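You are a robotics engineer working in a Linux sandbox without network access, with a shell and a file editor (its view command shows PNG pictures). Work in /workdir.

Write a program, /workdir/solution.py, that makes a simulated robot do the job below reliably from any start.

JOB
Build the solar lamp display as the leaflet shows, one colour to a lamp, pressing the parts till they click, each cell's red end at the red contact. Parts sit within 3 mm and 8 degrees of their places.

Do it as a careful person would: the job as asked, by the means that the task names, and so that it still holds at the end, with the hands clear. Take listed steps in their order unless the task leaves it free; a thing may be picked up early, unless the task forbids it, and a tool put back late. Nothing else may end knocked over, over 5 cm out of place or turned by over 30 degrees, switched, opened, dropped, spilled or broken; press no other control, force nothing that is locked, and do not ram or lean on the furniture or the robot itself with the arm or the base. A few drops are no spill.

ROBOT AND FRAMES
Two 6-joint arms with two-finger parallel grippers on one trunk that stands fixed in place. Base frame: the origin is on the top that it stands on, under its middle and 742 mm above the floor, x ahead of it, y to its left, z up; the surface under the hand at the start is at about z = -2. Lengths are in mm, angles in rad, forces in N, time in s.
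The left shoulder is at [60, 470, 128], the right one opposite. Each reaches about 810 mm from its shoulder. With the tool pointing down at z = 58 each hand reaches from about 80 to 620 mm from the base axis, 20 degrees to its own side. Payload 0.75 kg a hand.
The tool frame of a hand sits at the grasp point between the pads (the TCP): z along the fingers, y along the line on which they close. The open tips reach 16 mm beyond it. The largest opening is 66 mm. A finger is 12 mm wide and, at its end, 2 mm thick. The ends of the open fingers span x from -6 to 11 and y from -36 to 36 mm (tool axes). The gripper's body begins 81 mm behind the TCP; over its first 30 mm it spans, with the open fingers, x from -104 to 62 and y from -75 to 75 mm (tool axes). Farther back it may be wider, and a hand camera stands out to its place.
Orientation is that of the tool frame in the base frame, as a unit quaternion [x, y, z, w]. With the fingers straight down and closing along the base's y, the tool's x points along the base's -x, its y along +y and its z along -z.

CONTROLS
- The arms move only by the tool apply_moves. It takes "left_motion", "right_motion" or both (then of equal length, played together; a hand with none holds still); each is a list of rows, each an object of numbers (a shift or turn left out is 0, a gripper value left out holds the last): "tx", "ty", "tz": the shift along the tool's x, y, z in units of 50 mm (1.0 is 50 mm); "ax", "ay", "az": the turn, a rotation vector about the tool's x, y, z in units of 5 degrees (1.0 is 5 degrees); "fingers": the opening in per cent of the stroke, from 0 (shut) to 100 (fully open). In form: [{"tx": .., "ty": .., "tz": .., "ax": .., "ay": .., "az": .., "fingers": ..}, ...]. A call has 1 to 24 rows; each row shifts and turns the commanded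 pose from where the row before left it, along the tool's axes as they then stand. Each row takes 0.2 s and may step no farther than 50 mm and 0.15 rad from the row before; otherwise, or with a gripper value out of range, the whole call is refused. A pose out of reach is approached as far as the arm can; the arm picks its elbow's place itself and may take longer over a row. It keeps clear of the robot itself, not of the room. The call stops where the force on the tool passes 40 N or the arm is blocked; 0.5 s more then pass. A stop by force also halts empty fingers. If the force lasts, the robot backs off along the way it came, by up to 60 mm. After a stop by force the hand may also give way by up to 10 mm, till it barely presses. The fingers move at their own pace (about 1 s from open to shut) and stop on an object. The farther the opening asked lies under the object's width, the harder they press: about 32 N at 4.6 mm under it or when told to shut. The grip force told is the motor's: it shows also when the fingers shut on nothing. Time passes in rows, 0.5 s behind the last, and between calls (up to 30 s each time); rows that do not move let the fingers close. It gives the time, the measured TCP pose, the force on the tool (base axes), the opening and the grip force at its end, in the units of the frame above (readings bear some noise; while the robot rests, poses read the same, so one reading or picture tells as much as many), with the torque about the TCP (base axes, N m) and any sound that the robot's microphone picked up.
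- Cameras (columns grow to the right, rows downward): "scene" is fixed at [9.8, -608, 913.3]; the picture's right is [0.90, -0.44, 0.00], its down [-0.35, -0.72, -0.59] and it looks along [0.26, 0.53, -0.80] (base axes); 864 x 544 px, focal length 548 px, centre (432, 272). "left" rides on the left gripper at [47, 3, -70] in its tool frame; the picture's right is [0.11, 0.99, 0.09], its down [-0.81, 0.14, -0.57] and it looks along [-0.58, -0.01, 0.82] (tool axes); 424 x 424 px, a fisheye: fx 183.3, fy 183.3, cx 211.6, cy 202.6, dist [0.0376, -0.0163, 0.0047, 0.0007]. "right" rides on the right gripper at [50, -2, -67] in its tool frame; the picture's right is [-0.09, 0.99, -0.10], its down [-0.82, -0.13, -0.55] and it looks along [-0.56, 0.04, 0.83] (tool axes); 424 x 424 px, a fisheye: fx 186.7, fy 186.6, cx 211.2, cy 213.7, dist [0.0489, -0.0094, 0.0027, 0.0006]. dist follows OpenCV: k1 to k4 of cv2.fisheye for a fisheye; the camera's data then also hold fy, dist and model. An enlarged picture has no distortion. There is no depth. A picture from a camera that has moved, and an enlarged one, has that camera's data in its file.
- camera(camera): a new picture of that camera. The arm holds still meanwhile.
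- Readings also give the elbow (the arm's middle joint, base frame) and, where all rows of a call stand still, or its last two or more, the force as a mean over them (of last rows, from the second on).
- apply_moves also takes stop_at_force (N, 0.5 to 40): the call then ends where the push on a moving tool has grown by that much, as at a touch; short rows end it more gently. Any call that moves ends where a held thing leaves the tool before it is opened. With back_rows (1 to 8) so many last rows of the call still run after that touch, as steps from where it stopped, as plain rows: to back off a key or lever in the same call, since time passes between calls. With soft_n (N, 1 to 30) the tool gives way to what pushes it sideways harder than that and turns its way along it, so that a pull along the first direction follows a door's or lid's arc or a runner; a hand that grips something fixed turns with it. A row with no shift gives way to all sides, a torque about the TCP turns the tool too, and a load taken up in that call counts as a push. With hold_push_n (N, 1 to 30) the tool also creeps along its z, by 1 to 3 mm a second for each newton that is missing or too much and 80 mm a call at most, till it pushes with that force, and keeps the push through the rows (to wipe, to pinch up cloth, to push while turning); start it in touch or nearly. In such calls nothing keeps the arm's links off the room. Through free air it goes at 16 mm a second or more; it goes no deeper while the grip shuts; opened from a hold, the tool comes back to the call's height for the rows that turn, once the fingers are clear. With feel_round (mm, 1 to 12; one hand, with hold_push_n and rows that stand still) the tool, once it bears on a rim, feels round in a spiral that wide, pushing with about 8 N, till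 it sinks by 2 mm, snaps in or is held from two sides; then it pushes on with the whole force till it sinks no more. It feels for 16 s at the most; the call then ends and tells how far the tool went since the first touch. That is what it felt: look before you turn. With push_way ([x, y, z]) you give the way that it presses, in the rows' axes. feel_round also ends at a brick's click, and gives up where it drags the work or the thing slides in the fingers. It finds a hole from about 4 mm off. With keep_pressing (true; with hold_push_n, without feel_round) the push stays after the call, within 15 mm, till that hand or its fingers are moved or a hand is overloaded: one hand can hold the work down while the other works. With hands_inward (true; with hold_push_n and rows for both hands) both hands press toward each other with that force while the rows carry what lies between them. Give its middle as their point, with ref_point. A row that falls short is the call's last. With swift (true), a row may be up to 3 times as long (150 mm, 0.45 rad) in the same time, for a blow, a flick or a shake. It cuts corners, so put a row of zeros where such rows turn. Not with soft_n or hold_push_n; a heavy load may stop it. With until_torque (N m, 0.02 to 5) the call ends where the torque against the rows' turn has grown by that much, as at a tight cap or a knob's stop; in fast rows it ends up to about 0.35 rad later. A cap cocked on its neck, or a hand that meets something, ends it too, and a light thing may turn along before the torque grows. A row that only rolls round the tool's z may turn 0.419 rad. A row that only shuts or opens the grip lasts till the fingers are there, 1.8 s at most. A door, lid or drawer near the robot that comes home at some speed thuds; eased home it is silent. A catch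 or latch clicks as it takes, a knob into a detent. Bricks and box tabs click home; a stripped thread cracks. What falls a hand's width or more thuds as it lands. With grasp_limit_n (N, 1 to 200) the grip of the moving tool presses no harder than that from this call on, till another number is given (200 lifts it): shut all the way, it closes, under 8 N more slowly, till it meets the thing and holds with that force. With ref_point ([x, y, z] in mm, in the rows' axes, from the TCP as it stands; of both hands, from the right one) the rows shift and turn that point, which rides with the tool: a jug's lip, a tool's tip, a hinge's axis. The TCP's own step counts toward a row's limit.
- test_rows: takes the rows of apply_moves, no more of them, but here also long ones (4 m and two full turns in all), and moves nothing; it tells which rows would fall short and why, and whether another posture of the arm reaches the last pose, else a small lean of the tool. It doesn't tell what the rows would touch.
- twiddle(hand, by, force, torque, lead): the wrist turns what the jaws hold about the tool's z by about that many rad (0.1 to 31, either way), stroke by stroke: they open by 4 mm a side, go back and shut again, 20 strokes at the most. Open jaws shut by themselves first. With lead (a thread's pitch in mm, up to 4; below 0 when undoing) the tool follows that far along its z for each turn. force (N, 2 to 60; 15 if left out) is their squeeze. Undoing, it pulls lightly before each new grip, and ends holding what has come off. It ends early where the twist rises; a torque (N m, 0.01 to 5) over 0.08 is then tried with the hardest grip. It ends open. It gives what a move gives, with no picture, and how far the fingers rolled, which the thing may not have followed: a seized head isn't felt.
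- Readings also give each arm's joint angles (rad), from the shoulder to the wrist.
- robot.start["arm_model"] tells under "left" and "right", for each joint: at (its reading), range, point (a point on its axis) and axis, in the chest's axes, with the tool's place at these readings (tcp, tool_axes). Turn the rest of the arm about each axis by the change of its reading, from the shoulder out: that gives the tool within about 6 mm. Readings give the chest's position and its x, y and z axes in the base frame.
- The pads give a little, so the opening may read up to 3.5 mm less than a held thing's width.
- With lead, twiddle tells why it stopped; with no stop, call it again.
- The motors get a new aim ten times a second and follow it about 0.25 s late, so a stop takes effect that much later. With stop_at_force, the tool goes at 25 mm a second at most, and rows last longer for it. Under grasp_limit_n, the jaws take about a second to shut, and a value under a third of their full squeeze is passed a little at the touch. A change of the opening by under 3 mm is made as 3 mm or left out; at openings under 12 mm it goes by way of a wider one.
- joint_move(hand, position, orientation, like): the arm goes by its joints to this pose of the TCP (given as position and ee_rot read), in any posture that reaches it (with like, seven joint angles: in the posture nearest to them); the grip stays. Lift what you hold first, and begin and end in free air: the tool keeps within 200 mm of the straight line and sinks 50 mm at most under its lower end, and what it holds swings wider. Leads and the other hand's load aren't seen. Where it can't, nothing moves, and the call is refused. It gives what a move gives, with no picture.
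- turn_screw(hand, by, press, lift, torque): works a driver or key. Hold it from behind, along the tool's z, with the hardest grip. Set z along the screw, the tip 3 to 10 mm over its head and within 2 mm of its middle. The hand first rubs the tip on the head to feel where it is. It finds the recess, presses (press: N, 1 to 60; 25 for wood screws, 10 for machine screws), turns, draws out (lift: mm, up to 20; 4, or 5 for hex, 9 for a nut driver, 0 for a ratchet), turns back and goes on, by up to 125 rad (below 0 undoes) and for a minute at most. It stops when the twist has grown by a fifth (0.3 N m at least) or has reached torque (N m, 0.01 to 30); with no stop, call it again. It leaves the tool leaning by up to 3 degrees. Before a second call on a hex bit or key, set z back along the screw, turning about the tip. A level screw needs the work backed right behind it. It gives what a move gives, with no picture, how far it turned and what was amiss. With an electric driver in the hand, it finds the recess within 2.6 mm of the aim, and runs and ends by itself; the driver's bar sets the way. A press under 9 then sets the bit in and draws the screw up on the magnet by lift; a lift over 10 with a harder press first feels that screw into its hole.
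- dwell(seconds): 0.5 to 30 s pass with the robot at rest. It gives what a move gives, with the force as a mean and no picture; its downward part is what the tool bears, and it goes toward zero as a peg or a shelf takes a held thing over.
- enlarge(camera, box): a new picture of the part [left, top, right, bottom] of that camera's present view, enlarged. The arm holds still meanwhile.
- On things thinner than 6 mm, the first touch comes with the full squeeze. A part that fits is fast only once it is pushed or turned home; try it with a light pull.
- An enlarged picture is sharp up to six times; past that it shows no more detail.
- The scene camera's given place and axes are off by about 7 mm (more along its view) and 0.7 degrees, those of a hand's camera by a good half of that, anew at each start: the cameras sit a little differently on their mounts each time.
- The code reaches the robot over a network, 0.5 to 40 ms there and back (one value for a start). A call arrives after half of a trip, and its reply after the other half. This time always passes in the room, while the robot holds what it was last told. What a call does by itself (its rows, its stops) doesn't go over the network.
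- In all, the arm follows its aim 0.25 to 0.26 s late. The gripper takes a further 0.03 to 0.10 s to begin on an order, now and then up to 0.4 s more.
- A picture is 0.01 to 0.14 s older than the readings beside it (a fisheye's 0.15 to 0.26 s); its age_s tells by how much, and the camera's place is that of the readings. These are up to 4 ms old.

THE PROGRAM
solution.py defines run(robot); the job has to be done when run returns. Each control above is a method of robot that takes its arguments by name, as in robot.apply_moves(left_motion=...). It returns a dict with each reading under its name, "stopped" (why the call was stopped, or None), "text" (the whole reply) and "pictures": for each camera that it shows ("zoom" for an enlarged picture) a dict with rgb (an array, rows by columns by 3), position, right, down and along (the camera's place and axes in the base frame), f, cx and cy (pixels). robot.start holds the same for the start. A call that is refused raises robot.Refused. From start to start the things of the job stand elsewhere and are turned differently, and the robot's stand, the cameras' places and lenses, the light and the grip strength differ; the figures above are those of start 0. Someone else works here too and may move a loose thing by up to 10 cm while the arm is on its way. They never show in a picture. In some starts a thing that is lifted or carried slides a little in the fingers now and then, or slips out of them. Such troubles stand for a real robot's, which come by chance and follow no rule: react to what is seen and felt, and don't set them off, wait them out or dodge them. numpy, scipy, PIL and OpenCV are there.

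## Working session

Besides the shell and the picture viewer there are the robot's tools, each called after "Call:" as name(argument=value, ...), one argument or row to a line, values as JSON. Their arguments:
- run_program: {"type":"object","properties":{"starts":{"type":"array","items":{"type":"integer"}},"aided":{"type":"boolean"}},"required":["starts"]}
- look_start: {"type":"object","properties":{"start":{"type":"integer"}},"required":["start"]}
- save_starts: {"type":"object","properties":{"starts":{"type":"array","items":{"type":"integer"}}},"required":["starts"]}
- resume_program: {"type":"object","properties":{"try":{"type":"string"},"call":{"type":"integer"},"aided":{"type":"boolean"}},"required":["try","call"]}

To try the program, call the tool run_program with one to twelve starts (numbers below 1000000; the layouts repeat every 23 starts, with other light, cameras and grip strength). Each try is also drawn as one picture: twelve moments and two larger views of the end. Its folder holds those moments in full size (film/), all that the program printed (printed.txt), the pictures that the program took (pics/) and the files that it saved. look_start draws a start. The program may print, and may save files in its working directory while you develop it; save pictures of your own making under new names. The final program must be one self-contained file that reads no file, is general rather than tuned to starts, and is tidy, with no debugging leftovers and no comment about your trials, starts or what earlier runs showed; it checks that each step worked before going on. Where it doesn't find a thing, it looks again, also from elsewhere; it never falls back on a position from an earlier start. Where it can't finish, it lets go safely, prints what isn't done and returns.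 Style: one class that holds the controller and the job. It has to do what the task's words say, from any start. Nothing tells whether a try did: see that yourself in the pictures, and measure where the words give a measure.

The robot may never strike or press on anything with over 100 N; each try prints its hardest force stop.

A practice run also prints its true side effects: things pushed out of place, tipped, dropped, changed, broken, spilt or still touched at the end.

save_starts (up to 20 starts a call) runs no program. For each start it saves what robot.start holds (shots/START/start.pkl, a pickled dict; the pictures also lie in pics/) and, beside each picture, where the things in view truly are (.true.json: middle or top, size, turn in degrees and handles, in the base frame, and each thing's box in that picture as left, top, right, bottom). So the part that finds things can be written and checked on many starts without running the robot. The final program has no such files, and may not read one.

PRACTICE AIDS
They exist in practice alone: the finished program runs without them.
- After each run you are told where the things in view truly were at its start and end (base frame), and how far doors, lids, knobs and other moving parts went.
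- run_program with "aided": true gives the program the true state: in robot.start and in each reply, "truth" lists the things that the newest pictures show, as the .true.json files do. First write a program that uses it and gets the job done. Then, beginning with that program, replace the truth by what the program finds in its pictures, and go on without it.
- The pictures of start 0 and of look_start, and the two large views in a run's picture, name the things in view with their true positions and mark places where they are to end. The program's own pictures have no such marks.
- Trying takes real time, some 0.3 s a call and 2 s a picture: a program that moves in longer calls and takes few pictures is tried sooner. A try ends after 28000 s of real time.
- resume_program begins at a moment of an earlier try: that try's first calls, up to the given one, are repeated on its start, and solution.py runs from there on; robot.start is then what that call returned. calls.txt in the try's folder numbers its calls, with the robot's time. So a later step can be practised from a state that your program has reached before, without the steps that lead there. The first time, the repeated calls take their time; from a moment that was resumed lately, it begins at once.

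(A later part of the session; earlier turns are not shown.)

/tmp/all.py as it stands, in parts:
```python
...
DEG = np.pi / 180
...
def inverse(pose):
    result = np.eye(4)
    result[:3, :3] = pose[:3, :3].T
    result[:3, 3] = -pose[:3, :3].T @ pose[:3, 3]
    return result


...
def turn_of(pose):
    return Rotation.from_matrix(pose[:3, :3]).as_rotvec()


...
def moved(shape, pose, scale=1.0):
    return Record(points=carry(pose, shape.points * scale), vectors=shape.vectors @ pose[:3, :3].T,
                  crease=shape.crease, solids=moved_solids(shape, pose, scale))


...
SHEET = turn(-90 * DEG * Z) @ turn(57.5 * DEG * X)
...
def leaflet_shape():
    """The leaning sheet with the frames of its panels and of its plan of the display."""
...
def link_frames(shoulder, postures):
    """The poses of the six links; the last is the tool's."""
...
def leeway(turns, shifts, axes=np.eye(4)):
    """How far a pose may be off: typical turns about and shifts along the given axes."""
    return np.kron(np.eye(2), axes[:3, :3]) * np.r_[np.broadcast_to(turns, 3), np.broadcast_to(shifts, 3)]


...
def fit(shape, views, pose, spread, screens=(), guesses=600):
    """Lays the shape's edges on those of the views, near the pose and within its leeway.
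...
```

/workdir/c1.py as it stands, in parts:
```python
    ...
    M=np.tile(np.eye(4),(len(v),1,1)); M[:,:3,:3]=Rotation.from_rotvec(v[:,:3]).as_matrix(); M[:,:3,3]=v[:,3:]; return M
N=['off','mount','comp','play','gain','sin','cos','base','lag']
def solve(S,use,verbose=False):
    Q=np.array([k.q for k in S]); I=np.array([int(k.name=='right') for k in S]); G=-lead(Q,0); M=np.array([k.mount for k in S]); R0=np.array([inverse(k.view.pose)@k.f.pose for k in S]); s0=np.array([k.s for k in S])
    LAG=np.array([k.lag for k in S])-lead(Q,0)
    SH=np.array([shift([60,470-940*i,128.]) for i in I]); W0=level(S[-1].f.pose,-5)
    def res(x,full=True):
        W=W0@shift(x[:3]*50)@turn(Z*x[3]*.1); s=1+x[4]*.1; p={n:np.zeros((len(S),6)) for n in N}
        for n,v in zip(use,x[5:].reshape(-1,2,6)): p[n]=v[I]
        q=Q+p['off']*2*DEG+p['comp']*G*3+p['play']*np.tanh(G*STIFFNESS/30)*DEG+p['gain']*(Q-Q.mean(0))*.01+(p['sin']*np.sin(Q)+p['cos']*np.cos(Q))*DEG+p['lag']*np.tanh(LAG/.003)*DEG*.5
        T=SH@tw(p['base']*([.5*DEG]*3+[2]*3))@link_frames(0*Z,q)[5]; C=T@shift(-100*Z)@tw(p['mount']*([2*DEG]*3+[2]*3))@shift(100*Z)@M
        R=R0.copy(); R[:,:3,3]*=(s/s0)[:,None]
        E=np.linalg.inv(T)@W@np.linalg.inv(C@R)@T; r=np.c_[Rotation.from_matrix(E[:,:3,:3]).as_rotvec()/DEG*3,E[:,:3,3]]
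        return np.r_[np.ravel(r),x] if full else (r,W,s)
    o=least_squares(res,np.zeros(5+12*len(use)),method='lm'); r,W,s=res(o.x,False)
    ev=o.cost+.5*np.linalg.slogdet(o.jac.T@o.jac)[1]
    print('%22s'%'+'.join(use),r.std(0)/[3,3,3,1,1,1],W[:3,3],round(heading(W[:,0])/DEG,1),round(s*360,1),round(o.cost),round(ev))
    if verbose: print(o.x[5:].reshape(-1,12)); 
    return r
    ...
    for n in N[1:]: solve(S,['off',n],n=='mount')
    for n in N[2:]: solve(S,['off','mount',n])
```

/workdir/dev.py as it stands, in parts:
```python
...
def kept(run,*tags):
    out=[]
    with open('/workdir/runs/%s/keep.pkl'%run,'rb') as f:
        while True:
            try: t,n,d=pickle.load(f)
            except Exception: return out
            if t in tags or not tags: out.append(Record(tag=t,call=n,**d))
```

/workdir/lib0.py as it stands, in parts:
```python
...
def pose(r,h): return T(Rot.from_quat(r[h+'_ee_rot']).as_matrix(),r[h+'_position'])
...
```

View /workdir/v/a.png

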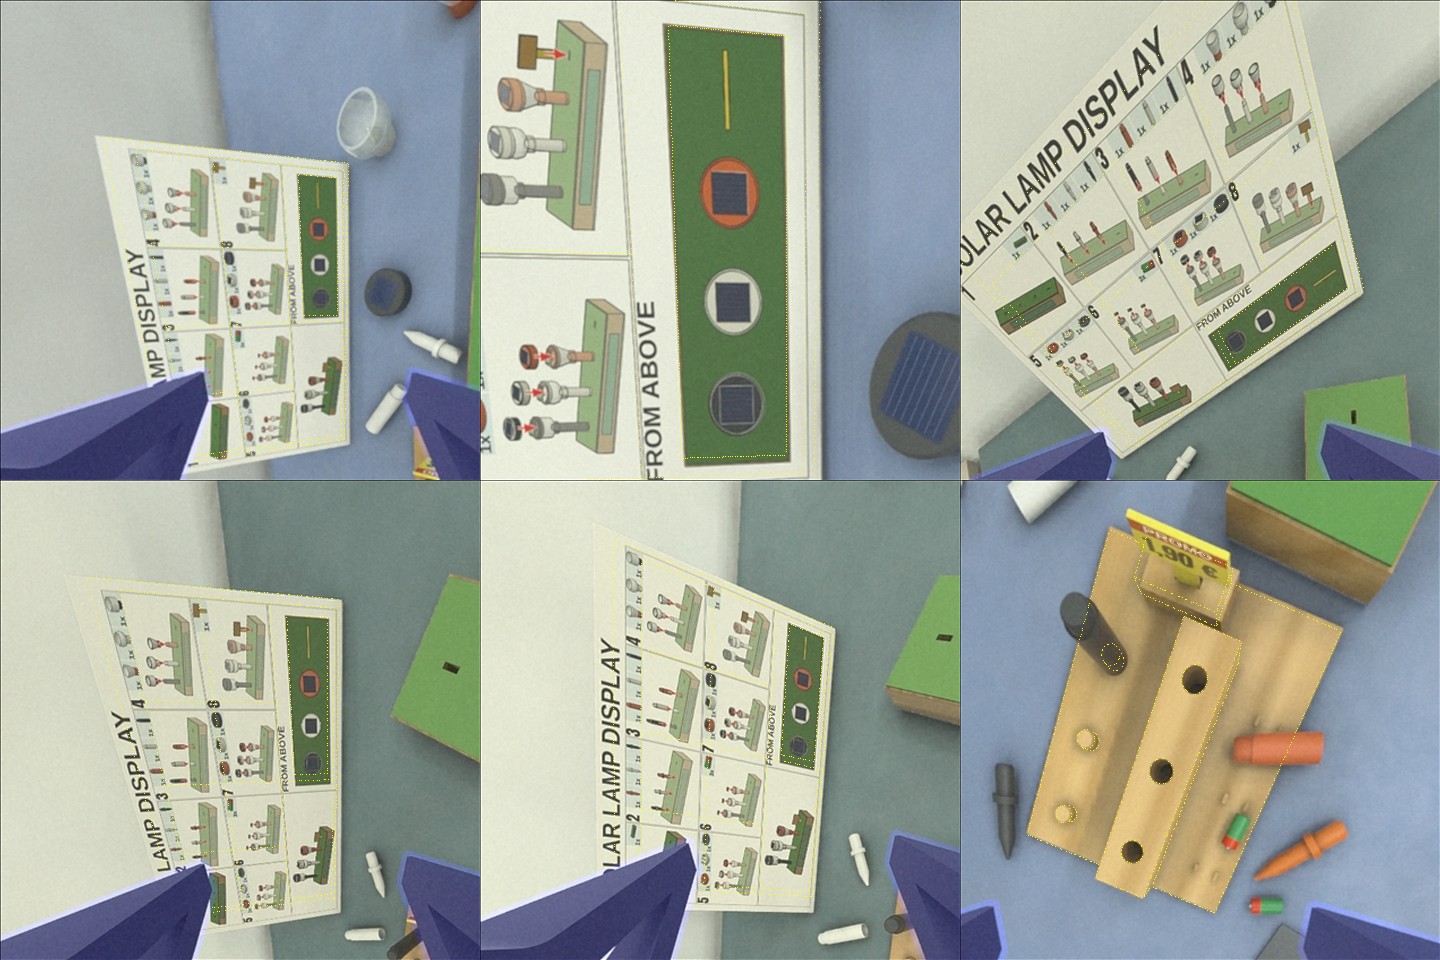

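```bash
cd /workdir; export OPENBLAS_NUM_THREADS=1; python - <<'E'
s=open('c1.py').read()
s=s.replace("    def res(x,full=True):","""    WH=[]
    for k,sh in zip(S,SH):
        w=(sh@link_frames(0*Z,k.q)[4])[:3,3]; A=np.eye(6); A[3:,:3]=-np.cross(np.eye(3),k.f.pivot-w)
        Cv=np.linalg.inv(k.f.information)*VIS**2+A@np.diag([(ROT*DEG)**2]*3+[.4**2]*3)@A.T; WH.append(np.linalg.cholesky(np.linalg.inv(Cv)).T)
    WH=np.array(WH); VP=np.array([k.view.pose for k in S]); PV=np.array([np.r_[k.f.pivot,1] for k in S]); FP=np.array([inverse(k.f.pose) for k in S])
    def res(x,full=True):""")
s=s.replace("        return np.r_[np.ravel(r),x] if full else (r,W,s)","""        Rp=np.linalg.inv(C)@W; Rp[:,:3,3]*=(s0/s)[:,None]; E=VP@Rp@FP; t=np.c_[Rotation.from_matrix(E[:,:3,:3]).as_rotvec(),((E@PV[...,None])[...,0]-PV)[:,:3]]
        return np.r_[np.ravel(WH@t[...,None]),x] if full else (t*([3/DEG]*3+[1]*3),W,s)""")
s=s.replace("ev=o.cost+","ev=-np.linalg.slogdet(WH)[1].sum()+o.cost+").replace("N=['off'","VIS=float(os.environ.get('VIS',1)); ROT=float(os.environ.get('ROT',.15))\nN=['off'")
s=s.replace("    for n in N[2:]: solve(S,['off','mount',n])","    print(np.mean([np.sqrt(np.diag(np.linalg.inv(k.f.information))) for k in S],0)*([57]*3+[1]*3))")
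open('c1.py','w').write(s)
E
python c1.py 014_start2 014_start3; python - <<'E'
from dev import *
K=[k for r in('014_start2','014_start3') for k in kept(r,'leaf')]
base=moved(leaflet_shape(),inverse(SHEET))
for sx,sy in [(1,1),(1.03,1.03),(1.03,1.02),(1.03,1.045),(1.03,1.06)]:
    A=np.diag([sx,sy,1]); sh=moved(Record(points=base.points@A,vectors=base.vectors,crease=base.crease,solids=[]),SHEET)
    F=[fit(sh,[k.view],k.pose,leeway(2*DEG,12),guesses=3000) for k in K]
    print(sx,sy,np.array([f.score for f in F]),np.array([f.pose[2,3] for f in F]),np.array([turn_of(f.pose)[1]/DEG for f in F]))
E
```

```text
014_start2 [0.64 0.74 0.73 0.69 0.72 0.74 0.68 0.73 0.64 0.66 0.7  0.73 0.7  0.64 0.64 0.63]
                   off [0.5  0.76 0.21 1.04 0.61 1.56] [340.36 -58.69  -6.49] -83.2 385.3 30 -132
             off+mount [0.5  0.75 0.2  0.82 0.58 1.52] [340.15 -58.36  -5.55] -83.2 386.2 23 -120
[[-0.04  0.13 -0.14  0.01 -0.03  1.35  0.37  0.33 -0.31 -0.78 -0.04  0.33]
 [ 0.12  0.03  1.35 -0.19  0.32 -0.83 -0.    0.13  0.33 -0.55  0.18 -0.49]]
              off+comp [0.55 0.77 0.19 0.87 0.65 1.27] [341.67 -59.92  -7.26] -83.4 385.5 26 -122
              off+play [0.5  0.78 0.2  1.   0.66 1.56] [339.91 -58.68  -6.36] -83.3 385.4 29 -122
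              off+gain [0.52 0.75 0.21 0.75 0.56 1.24] [341.48 -59.01  -6.84] -83.2 386.6 25 -122
               off+sin [0.54 0.75 0.2  0.8  0.64 1.21] [341.62 -59.32  -6.99] -83.3 385.8 25 -123
               off+cos [0.5  0.77 0.21 0.76 0.52 1.38] [341.97 -57.66  -7.13] -83.1 387.1 25 -123
              off+base [0.51 0.78 0.21 1.07 0.58 1.54] [340.32 -58.6   -6.07] -83.1 385.3 29 -130
               off+lag [0.51 0.75 0.18 0.94 0.68 1.43] [341.25 -58.6   -6.71] -83.2 385.8 28 -113
[0.55 1.26 0.25 0.7  0.78 1.08]
014_start3 [0.66 0.68 0.7  0.66 0.65 0.7  0.67 0.7  0.68 0.71 0.76 0.72 0.76 0.7  0.79 0.69]
                   off [0.5  0.62 0.21 0.61 1.2  2.41] [317.28 -33.5   -7.79] -26.4 345.1 31 -125
             off+mount [0.47 0.64 0.2  0.51 1.14 2.37] [317.11 -33.37  -7.17] -26.4 345.8 28 -111
[[-0.2   0.1  -0.03  0.98 -0.29  1.09  0.21  0.2  -0.27 -0.49 -0.05 -0.52]
 [ 0.08  0.    1.09 -0.04  0.26 -0.7  -0.03  0.05 -0.52 -0.22  0.05 -0.36]]
              off+comp [0.49 0.63 0.19 0.67 1.08 2.37] [316.54 -34.18  -8.51] -26.4 345.8 30 -114
              off+play [0.5  0.62 0.2  0.64 1.16 2.39] [317.43 -33.38  -8.11] -26.4 345.3 31 -115
              off+gain [0.49 0.64 0.19 0.68 1.06 2.26] [316.54 -34.51  -8.56] -26.5 345.7 29 -114
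               off+sin [0.5  0.62 0.19 0.73 1.11 2.22] [317.46 -34.29  -8.85] -26.4 345.8 29 -114
               off+cos [0.51 0.62 0.2  0.66 1.04 2.31] [317.26 -34.74  -8.12] -26.5 345.2 29 -113
              off+base [0.49 0.62 0.21 0.61 1.21 2.41] [317.11 -33.49  -7.96] -26.4 345.1 31 -123
               off+lag [0.52 0.59 0.18 0.56 1.06 2.26] [318.8  -33.72  -9.66] -26.4 345.1 26 -109
[1.14 0.82 0.3  0.81 0.73 1.31]
1 1 [0.66 0.51 0.51 0.51 0.64 0.54] [14.7  12.18  9.51  8.39 18.11  8.58] [-0.25  1.25  0.21  0.05 -0.65 -0.81]
1.03 1.03 [0.66 0.68 0.65 0.63 0.66 0.68] [3.33 7.41 5.75 6.23 4.35 5.07] [-0.28  0.03 -0.44 -0.04 -2.28 -1.18]
1.03 1.02 [0.65 0.65 0.62 0.65 0.66 0.67] [ 5.82  8.82  7.83  7.94 10.42  7.31] [-0.6  -0.54 -0.35 -0.69 -0.78 -1.65]
1.03 1.045 [0.64 0.64 0.62 0.62 0.63 0.66] [-2.12  3.24  0.56  0.57 -0.14 -1.11] [-0.56  0.54 -0.42  0.07 -2.15 -1.67]
1.03 1.06 [0.58 0.6  0.6  0.6  0.59 0.61] [-8.19 -1.43 -4.38 -2.78  0.97 -4.23] [-0.74  1.01 -0.33  1.    0.04 -0.68]
```

```bash
cd /workdir && ls && wc -l src/*.py && cat src/00* src/10* src/20* 2>/dev/null
```

```text
__pycache__
a1.py
a2.py
a3.py
a4.py
a5.py
a6.py
c1.py
cal.pkl
dev.py
e1.py
e2.py
e3.py
e4.py
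e5.py
ed.py
f1.py
fake.py
geo.py
lib0.py
mk.sh
mont.py
pics
rect.py
runs
shots
show.py
solution.py
src
start0
tail.py
v
x1.py
x2.py
   79 src/10_geometry.py
  144 src/20_shapes.py
   69 src/30_catalogue.py
  151 src/35_arm.py
  213 src/40_vision.py
   46 src/45_colours.py
  170 src/60_motion.py
   62 src/62_looking.py
  144 src/64_survey.py
 1078 total
"""Builds the solar lamp display with two arms.

Every thing on the table has a small solid model. Its pose is found by laying the model's
edges on the edges of a picture. Lengths are in mm, angles in rad, poses are 4 x 4 matrices.
"""
import itertools
from types import SimpleNamespace as Record

import cv2
import numpy as np
from scipy import ndimage
from scipy.optimize import least_squares
from scipy.spatial import ConvexHull
from scipy.spatial.transform import Rotation

DEG = np.pi / 180
X, Y, Z = np.eye(3)


# ---------------------------------------------------------------- poses

def turn(vector):
    pose = np.eye(4)
    pose[:3, :3] = cv2.Rodrigues(np.asarray(vector, float))[0]
    return pose


def shift(vector):
    pose = np.eye(4)
    pose[:3, 3] = vector
    return pose


def inverse(pose):
    result = np.eye(4)
    result[:3, :3] = pose[:3, :3].T
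    result[:3, 3] = -pose[:3, :3].T @ pose[:3, 3]
    return result


def carry(pose, points):
    return np.asarray(points, float) @ pose[:3, :3].T + pose[:3, 3]


def turn_of(pose):
    return Rotation.from_matrix(pose[:3, :3]).as_rotvec()


def turn_about(point, vector):
    return shift(point) @ turn(vector) @ shift(-np.asarray(point))


def length(vectors):
    return np.linalg.norm(vectors, axis=-1)


def unit(vectors):
    return vectors / (length(vectors)[..., None] + 1e-12)


def swing(start, end):
    """The shortest turn from one direction to another, as a rotation vector."""
    axis = np.cross(start, end)
    return unit(axis) * np.arctan2(length(axis), np.dot(start, end))


def heading(vector):
    return np.arctan2(vector[1], vector[0])


def level(pose, height):
    """The pose set upright at this height."""
    return shift([pose[0, 3], pose[1, 3], height]) @ turn(heading(pose[:, 0]) * Z)


def wrap(angle, period=2 * np.pi):
    return (angle + period / 2) % period - period / 2


# ---------------------------------------------------------------- solid models
# A shape is a list of convex solids and a list of edge samples. Each sample has a point, a
# tangent, the normals of the two faces that meet there, and a weight for the case that both
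# faces are seen.

def shape_of(points, tangents, faces_a, faces_b, crease, corners=None, colour=None):
    vectors = np.stack(np.broadcast_arrays(points, tangents, faces_a, faces_b)[1:], 1)
    solids = []
    if corners is not None:
        planes = np.unique(ConvexHull(corners).equations.round(4), axis=0)
        solids.append(Record(corners=corners, planes=planes, colour=colour))
    return Record(points=points, vectors=vectors, crease=np.full(len(points), crease, float),
                  solids=solids)


def union(*shapes):
    return Record(points=np.concatenate([s.points for s in shapes]),
                  vectors=np.concatenate([s.vectors for s in shapes]),
                  crease=np.concatenate([s.crease for s in shapes]),
                  solids=[solid for s in shapes for solid in s.solids])


def moved_solids(shape, pose, scale=1.0):
    solids = []
    for solid in shape.solids:
        normals = solid.planes[:, :3] @ pose[:3, :3].T
        offsets = solid.planes[:, 3] * scale - normals @ pose[:3, 3]
        solids.append(Record(corners=carry(pose, solid.corners * scale),
                             planes=np.c_[normals, offsets], colour=solid.colour))
    return solids


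def moved(shape, pose, scale=1.0):
    return Record(points=carry(pose, shape.points * scale), vectors=shape.vectors @ pose[:3, :3].T,
                  crease=shape.crease, solids=moved_solids(shape, pose, scale))


def corners_of(shape):
    return np.concatenate([solid.corners for solid in shape.solids])


def middle_of(shape):
    return (shape.points.min(0) + shape.points.max(0)) / 2


def spokes(count, phase=0.0):
    angles = (np.arange(count) + phase) * 2 * np.pi / count
    return np.c_[np.cos(angles), np.sin(angles), np.zeros(count)]


def line(start, end, face_a=Z, face_b=None, crease=1.0):
    start, end = np.asarray(start, float), np.asarray(end, float)
    count = int(np.clip(length(end - start), 1, 150))
    points = start + np.outer((np.arange(count) + 0.5) / count, end - start)
    return shape_of(points, unit(end - start), face_a, face_a if face_b is None else face_b, crease)


def ring(radius, centre, face=Z):
    """A circle drawn on a level face."""
    out = spokes(int(6 * radius))
    return shape_of(centre + radius * out, np.cross(Z, out), face, face, 1.0)


def rectangle(xs, ys, z):
    """A rectangle drawn on a level face."""
    loop = [(xs[0], ys[0], z), (xs[1], ys[0], z), (xs[1], ys[1], z), (xs[0], ys[1], z)]
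    return union(*(line(loop[i - 1], loop[i]) for i in range(4)))


def solid_only(corners, colour):
    return shape_of(np.zeros((0, 3)), X, X, X, 0, np.asarray(corners, float), colour)


def block(xs, ys, zs, colour, crease=0.5, top=None):
    """A box. With other x and y spans for its top, it tapers."""
    bits = np.array(list(itertools.product((0, 1), repeat=3)))
    spans = ((xs, ys), top or (xs, ys))
    corners = np.array([(spans[k][0][i], spans[k][1][j], zs[k]) for i, j, k in bits], float)

    def normal(axis, side):
        a, b, c, d = corners[bits[:, axis] == side]
        across = unit(np.cross(d - a, c - b))
        return across * np.sign(across @ (a - corners.mean(0)))

    pieces = [solid_only(corners, colour)]
    for i, j in itertools.combinations(range(8), 2):
        faces = [normal(axis, bits[i, axis]) for axis in np.flatnonzero(bits[i] == bits[j])]
        if len(faces) == 2:
            pieces.append(line(corners[i], corners[j], *faces, crease))
    return union(*pieces)


def turned(profile, colour, crease=0.4):
    """A convex solid of revolution about z, from (radius, height) pairs going up."""
    profile = np.array(profile, float)
    steps = unit(np.diff(profile, axis=0))
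    faces = np.vstack([(0, -1), np.c_[steps[:, 1], -steps[:, 0]], (0, 1)])

    def swept(pair, out):
        return pair[0] * out + pair[1] * Z

    pieces = [solid_only(np.concatenate([swept(p, spokes(20)) for p in profile]), colour)]
    for pair, below, above in zip(profile, faces, faces[1:]):
        out = spokes(max(int(6 * pair[0]), 6))
        pieces.append(shape_of(swept(pair, out), np.cross(Z, out), swept(below, out),
                               swept(above, out), crease * (below @ above < 0.8)))
    out, before, after = spokes(72), spokes(72, -0.5), spokes(72, 0.5)
    for low, high, step, face in zip(profile, profile[1:], steps, faces[1:]):
        count = max(int(length(high - low)), 1)
        for share in (np.arange(count) + 0.5) / count:
            pieces.append(shape_of(swept(low + share * (high - low), out), swept(step, out),
                                   swept(face, before), swept(face, after), 0))
    return union(*pieces)


def behind(solid, points, eye, margin):
    """Which points the solid, grown by the margin, hides from the eye."""
    centre = solid.corners.mean(0)
    sight = unit(points - eye)
    near = length(np.cross(sight, centre - eye)) < length(solid.corners - centre).max() + 2 * margin
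    hidden = np.zeros(len(points), bool)
    if near.any():
        outside = points[near] @ solid.planes[:, :3].T + solid.planes[:, 3] - margin
        closing = (points[near] - eye) @ solid.planes[:, :3].T
        crossing = outside / np.where(np.abs(closing) < 1e-9, 1e-9, closing)
        enter = np.where(closing > -1e-9, crossing, 0).max(1).clip(0)
        leave = np.where(closing > -1e-9, 1, crossing).min(1)
        hidden[near] = enter < leave
    return hidden


def visible_edges(shape, eye, screens=()):
    """Points, tangents and weights of the edges that the eye sees."""
    facing = np.einsum('nij,nj->ni', shape.vectors[:, 1:], eye - shape.points) > 0
    weights = np.where(facing[:, 0] != facing[:, 1], 1.0, facing[:, 0] * shape.crease)
    keep = weights > 0
    points, tangents, weights = shape.points[keep], shape.vectors[keep, 0], weights[keep]
    for solids, margin in ((shape.solids, -0.15), (screens, 1.0)):
        for solid in solids:
            weights[behind(solid, points, eye, margin)] *= 0.4 * (solid.colour == 'glass')
    keep = weights > 0.1
    return points[keep], tangents[keep], weights[keep]
```

```bash
cd /workdir && cat src/30* src/35*
```

```text
# ---------------------------------------------------------------- the things of the job
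# Sizes are nominal; their common scale is measured on the stand. A part's z axis points up in
# the built lamp, but a cell's points to its red end.

COLOURS = ('orange', 'white', 'black')
STEPS = ('spike', 'tube', 'lens', 'head', 'cell', 'lid')
STAND_TOP = 58
HOLES = (-125, -35, 55)
SLOT = 135
RACK_TOP = 8
TUBE_LENGTHS = {'orange': 64, 'white': 82, 'black': 100}
GLASSES = {'orange': [(14, 20), (25, 52), (25, 58)],
           'white': [(14, 20), (23, 25.6), (28, 40), (26.5, 50), (25, 58)],
           'black': [(22, 20), (25, 23.7), (25, 58)]}


def part_shape(kind, colour):
    if kind == 'spike':
        return union(turned([(1.5, 0), (7.45, 20), (7.45, 50)], colour), turned([(11, 50), (11, 56)], colour),
                     turned([(8, 56), (8, 77), (5.9, 80)], colour))
    if kind == 'tube':
        top = TUBE_LENGTHS[colour]
        return union(turned([(11, 0), (11, top - 14)], colour), ring(9.5, 0 * Z, -Z),
                     turned([(8.95, top - 14), (8.95, top - 2.2), (7.3, top)], colour))
    if kind == 'lens':
        return union(turned([(14.1, 0), (14.1, 20)], colour), turned(GLASSES[colour], 'glass', 1), ring(22, 58 * Z))
    if kind == 'head':
        return union(turned([(20, 0), (22, 2), (22, 5.7)], colour), turned([(28, 5.7), (28, 11.6)], colour),
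                     turned([(24.6, 11.6), (24.6, 14.7), (23.4, 16)], colour),
                     block((14.7, 17.6), (-5, 5), (16, 27), 'red'), block((-17.6, -14.7), (-5, 5), (16, 27), None),
                     block((-4, 4), (7.4, 10.1), (16, 20), colour), block((-4, 4), (-10.1, -7.4), (16, 20), colour))
    if kind == 'cell':
        return union(turned([(6.2, 0), (7, 0.8), (7, 19.1)], 'green', 1),
                     turned([(7, 19.1), (7, 26.2), (6.2, 27)], 'red'), turned([(3, 27), (3, 28)], None))
    if kind == 'lid':
        return union(turned([(28.5, 0), (28.5, 21), (26.5, 23)], colour), rectangle((-17, 17), (-17, 17), 23.3),
                     solid_only(list(itertools.product((-17, 17), (-17, 17), (23, 23.3))), 'panel'))
    return union(block((-7.8, 7.8), (-2, 2), (0, 52), 'yellow'), block((-30, 30), (-2, 2), (52, 90), 'yellow'))


def stand_shape():
    return union(block((-180, 180), (-55, 55), (0, 56.4), 'wood'),
                 block((-178.3, 178.3), (-53.8, 53.8), (56.4, STAND_TOP), 'green'),
                 *(ring(8, x * X + STAND_TOP * Z) for x in HOLES),
                 rectangle((SLOT - 8.6, SLOT + 8.6), (-2.7, 2.7), STAND_TOP))


def rack_shape():
    rows = (-39, 21, 81)
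    return union(block((-89.5, 89.5), (-112, 112), (0, RACK_TOP), 'wood'),
                 block((-29.2, 10.5), (-68.8, 110.7), (RACK_TOP, 61.6), 'wood'),
                 block((-4.4, 55.2), (-110.8, -84.7), (RACK_TOP, 35.4), 'wood'),
                 *(ring(8.4, np.array([-9.3, y, 61.6])) for y in rows),
                 *(moved(turned([(6.8, RACK_TOP), (6.8, 22.6)], 'wood'), shift([59.3, y, 0])) for y in rows))


SHEET = turn(-90 * DEG * Z) @ turn(57.5 * DEG * X)
PLAN_MIDDLE, PLAN_SCALE = np.array([97.5, 42.5, 0]), 0.4933


def leaflet_shape():
    """The leaning sheet with the frames of its panels and of its plan of the display."""
    plan = moved(rectangle((-180, 180), (-55, 55), 0), shift(PLAN_MIDDLE), PLAN_SCALE)
    sheet = union(block((-204, 204), (0, 291), (-1, 0), 'white'), rectangle((-195.3, 195.3), (6, 260.5), 0), plan,
                  *(line((-195, y, 0), (195, y, 0)) for y in (90.3, 175.5)),
                  *(line((x, 90 if x else 6, 0), (x, 260, 0)) for x in (-98, 0, 98)))
    return union(moved(sheet, SHEET), solid_only(list(itertools.product((5, 190), (-204, 204), (-1, 0))), 'white'))


# ---------------------------------------------------------------- the arm and its hand

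UPPER_ARM, FOREARM, HAND = np.array([59.55, 0, 300]), 300, 199.75
JOINTS = ((0 * Z, Z), (0 * Z, Y), (UPPER_ARM, Y), (FOREARM * Z, Z), (0 * Z, Y), (HAND * Z, Z))
LOWEST, HIGHEST = np.array([[-2.6, -1.5, 0.4, -2.95, 0.3, -2.97], [2.6, 1.15, 3.0, 2.95, 2.12, 2.97]])
STIFFNESS = np.array([250, 275, 220, 45, 90, 20]) * 1e3
FRICTION = np.array([6, 4.6, 4.4, 2.8, 2.5, 5.5]) * 1e-3
WIDEST = 66
TIP = np.array([3.7, 0, 16.2])
# Cross sections of a finger: height along the tool, span in x, span in y beyond half the gap.
FINGER = ((16.2, (-1.4, 8.8), (0, 0.9)), (-32.6, (-19.1, 18.4), (4.9, 22.9)),
          (-45.6, (-23.8, 29), (6.25, 28)), (-60, (-29, 36), (4, 28)))


def link_frames(shoulder, postures):
    """The poses of the six links; the last is the tool's."""
    frame, frames = shift(shoulder), []
    for (offset, axis), angles in zip(JOINTS, np.moveaxis(postures, -1, 0)):
        cross = np.zeros((4, 4))
        cross[:3, :3] = np.cross(np.eye(3), axis)
        frame = frame @ (shift(offset) + np.multiply.outer(np.sin(angles), cross)
                         + np.multiply.outer(1 - np.cos(angles), cross @ cross))
        frames.append(frame)
    return frames


def postures_for(shoulder, poses):
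    """The joint angles that put the tool at the poses; a pose out of reach gives a straight arm."""
    x, y, z = np.moveaxis(poses[..., :3, 3] - HAND * poses[..., :3, 2] - shoulder, -1, 0)
    span, upper, crank = np.sqrt(x * x + y * y + z * z), length(UPPER_ARM), heading(UPPER_ARM[[2, 0]])

    def corner(a, b, opposite):
        return np.arccos(np.clip((a * a + b * b - opposite * opposite) / (2 * a * b), -1, 1))

    postures = np.zeros(span.shape + (6,))
    postures[..., 0] = np.arctan2(y, x)
    postures[..., 1] = np.arccos(z / span) - corner(upper, span, FOREARM) - crank
    postures[..., 2] = np.pi - corner(upper, FOREARM, span) + crank
    wrist = link_frames(shoulder, postures)[2][..., :3, :3].swapaxes(-1, -2) @ poses[..., :3, :3]
    postures[..., 3] = np.arctan2(wrist[..., 1, 2], wrist[..., 0, 2])
    postures[..., 4] = np.arccos(wrist[..., 2, 2].clip(-1, 1))
    postures[..., 5] = np.arctan2(wrist[..., 2, 1], -wrist[..., 2, 0])
    return postures


def strain(postures):
    """A cost that grows near the joints' limits and is infinite beyond them."""
    slack = np.minimum(postures - LOWEST, HIGHEST - postures) / (0.3, 0.3, 0.6, 0.5, 0.4, 0.2)
    return np.where(slack.min(-1) < 0, np.inf, (np.maximum(1 - slack, 0) ** 2).sum(-1))


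def bending(frames, place, force):
    """How far a force at this place turns the soft joints."""
    torques = [(np.cross(place - frame[..., :3, 3], force) * (frame[..., :3, :3] @ axis)).sum(-1)
               for frame, (_, axis) in zip(frames, JOINTS)]
    return np.stack(torques, -1) / STIFFNESS


def lead(postures, ways):
    """How far the command has to lie ahead of joints that turn these ways, for weight and friction."""
    frames = link_frames(0 * Z, postures)
    elbow, wrist, hand = frames[2][..., :3, 3], frames[3][..., :3, 3], (frames[5] @ (-10, 0, -95, 1))[..., :3]
    sag = (bending(frames, elbow, -10 * Z) * (np.arange(6) < 2) + bending(frames, wrist, -3.3 * Z)
           + bending(frames, hand, -4.7 * Z))
    return (FRICTION + 0.4 * np.abs(sag)) * ways - sag


def finger_sections(gap, heights):
    """The four corners of both fingers at each height, in the tool frame."""
    known = np.array([[(x, y + gap / 2, z) for x in xs for y in ys] for z, xs, ys in FINGER[::-1]])
    corners = np.apply_along_axis(lambda values: np.interp(heights, known[:, 0, 2], values), 0, known)
    return np.array([corners, corners * (1, -1, 1)])


def finger_outline(gap):
    """The edges of the fingers that their own camera sees against the background."""
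    return union(*(line(start, end, X) for tip, middle, base in finger_sections(gap, [s[0] for s in FINGER[:3]])
                   for start, end in ((tip[0], tip[2]), (tip[3], middle[3]), (tip[0], base[0]))))


def hand_balls(gap):
    """Balls that cover the hand: centre in the tool frame, radius and the clearance wished for."""
    corners = finger_sections(gap, [16, 9, 0, -12, -28, -45, -60]).reshape(-1, 3)
    fingers = np.c_[corners, np.zeros(len(corners)), np.interp(corners[:, 2], (-45, 16), (18, 4))]
    rail = [(0, y, -93, 27, 18) for y in (-56, -28, 0, 28, 56)]
    camera = [(53, 0, -79, 16, 16), (40, 0, -105, 20, 16)]
    bracket = [(x, 0, -123, 27, 18) for x in (-40, -66, -92)]
    wrist = [(0, 0, z, 36, 20) for z in (-125, -160, -200)]
    return np.vstack([fingers, rail, camera, bracket, wrist])


def hull_of(corners, pose=np.eye(4), rounded=False):
    """An obstacle: the box, or the cylinder along z, that holds the corners of a thing at this pose."""
    low, high = np.min(corners, 0), np.max(corners, 0)
    return Record(frame=inverse(pose @ shift((low + high) / 2)), half=(high - low) / 2, rounded=rounded)


def distance_to(hull, points):
    local = np.abs(carry(hull.frame, points))
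    if hull.rounded:
        local[..., 0], local[..., 1] = np.hypot(local[..., 0], local[..., 1]), 0
    beyond = local - hull.half
    return length(np.maximum(beyond, 0)) + np.minimum(beyond.max(-1), 0)


def room_for(shoulder, postures, balls, hulls):
    """For each posture the least clearance of arm and hand, as a share of that wished for."""
    frames = link_frames(shoulder, postures)
    elbow, wrist = frames[2][:, None, :3, 3], frames[3][:, None, :3, 3]
    hand = balls[:, :3] @ frames[5][:, :3, :3].swapaxes(1, 2) + frames[5][:, None, :3, 3]
    centres = np.hstack([hand, elbow + np.linspace(0.2, 0.85, 4)[:, None] * (wrist - elbow)])
    radii, wishes = np.vstack([balls[:, 3:], [(35, 30)] * 4]).T
    room = np.full(centres.shape[:2], 5.0)
    outer = np.flatnonzero(radii < 30)
    for start, end in ((shoulder, elbow), (elbow, elbow + 0.75 * (wrist - elbow))):
        offsets, link = centres[:, outer] - start, end - start
        share = (offsets * link).sum(-1) / length(link) ** 2
        apart = length(share.clip(0, 1)[..., None] * link - offsets) - 28 - radii[outer]
        room[:, outer] = np.minimum(room[:, outer], apart / 10)
    middles = centres.mean(0)
    reach = length(centres - middles).max(0) + radii + 3 * wishes
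    for hull in hulls:
        near = distance_to(hull, middles) < reach
        room[:, near] = np.minimum(room[:, near], (distance_to(hull, centres[:, near]) - radii[near]) / wishes[near])
    return room.min(1)


def paced(shoulder, corners, stride, keep=False):
    """Postures on from the first corner, with the hand moving a stride at most between them."""
    fine = np.linspace(corners[:-1], corners[1:], 9)
    poses = link_frames(shoulder, fine)[5]
    change = np.diff(poses, axis=0)
    turning = np.maximum(length(length(change[..., :3, :3])) / np.sqrt(2), np.abs(fine[1] - fine[0]).max(-1))
    efforts = 8 * np.maximum(length(change[..., :3, 3]), 320 * turning).max(0) / stride + 1e-6
    marks = np.r_[0, np.cumsum(np.ceil(efforts) if keep else efforts)]
    stops = np.linspace(0, marks[-1], int(np.ceil(marks[-1])) + 1)[1:]
    return np.array([np.interp(stops, marks, joint) for joint in corners.T]).T


def raised(posture, rise, span):
    """The posture with the wrist higher up, and drawn in to within a span of the shoulder."""
    if not rise:
        return posture
    wrist = link_frames(0 * Z, posture)[3][:3, 3]
    height = min(wrist[2] + rise, span - 100)
    out = np.clip(length(wrist[:2]), 230, np.sqrt(span ** 2 - height ** 2))
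    shoulder, elbow = postures_for(0 * Z, shift([out, 0, height + HAND]))[1:3]
    pitch = posture[4] + (posture[1] + posture[2] - shoulder - elbow) * np.cos(posture[3])
    return np.array([posture[0], shoulder, elbow, posture[3], np.clip(pitch, 0.5, 1.6), posture[5]])
```

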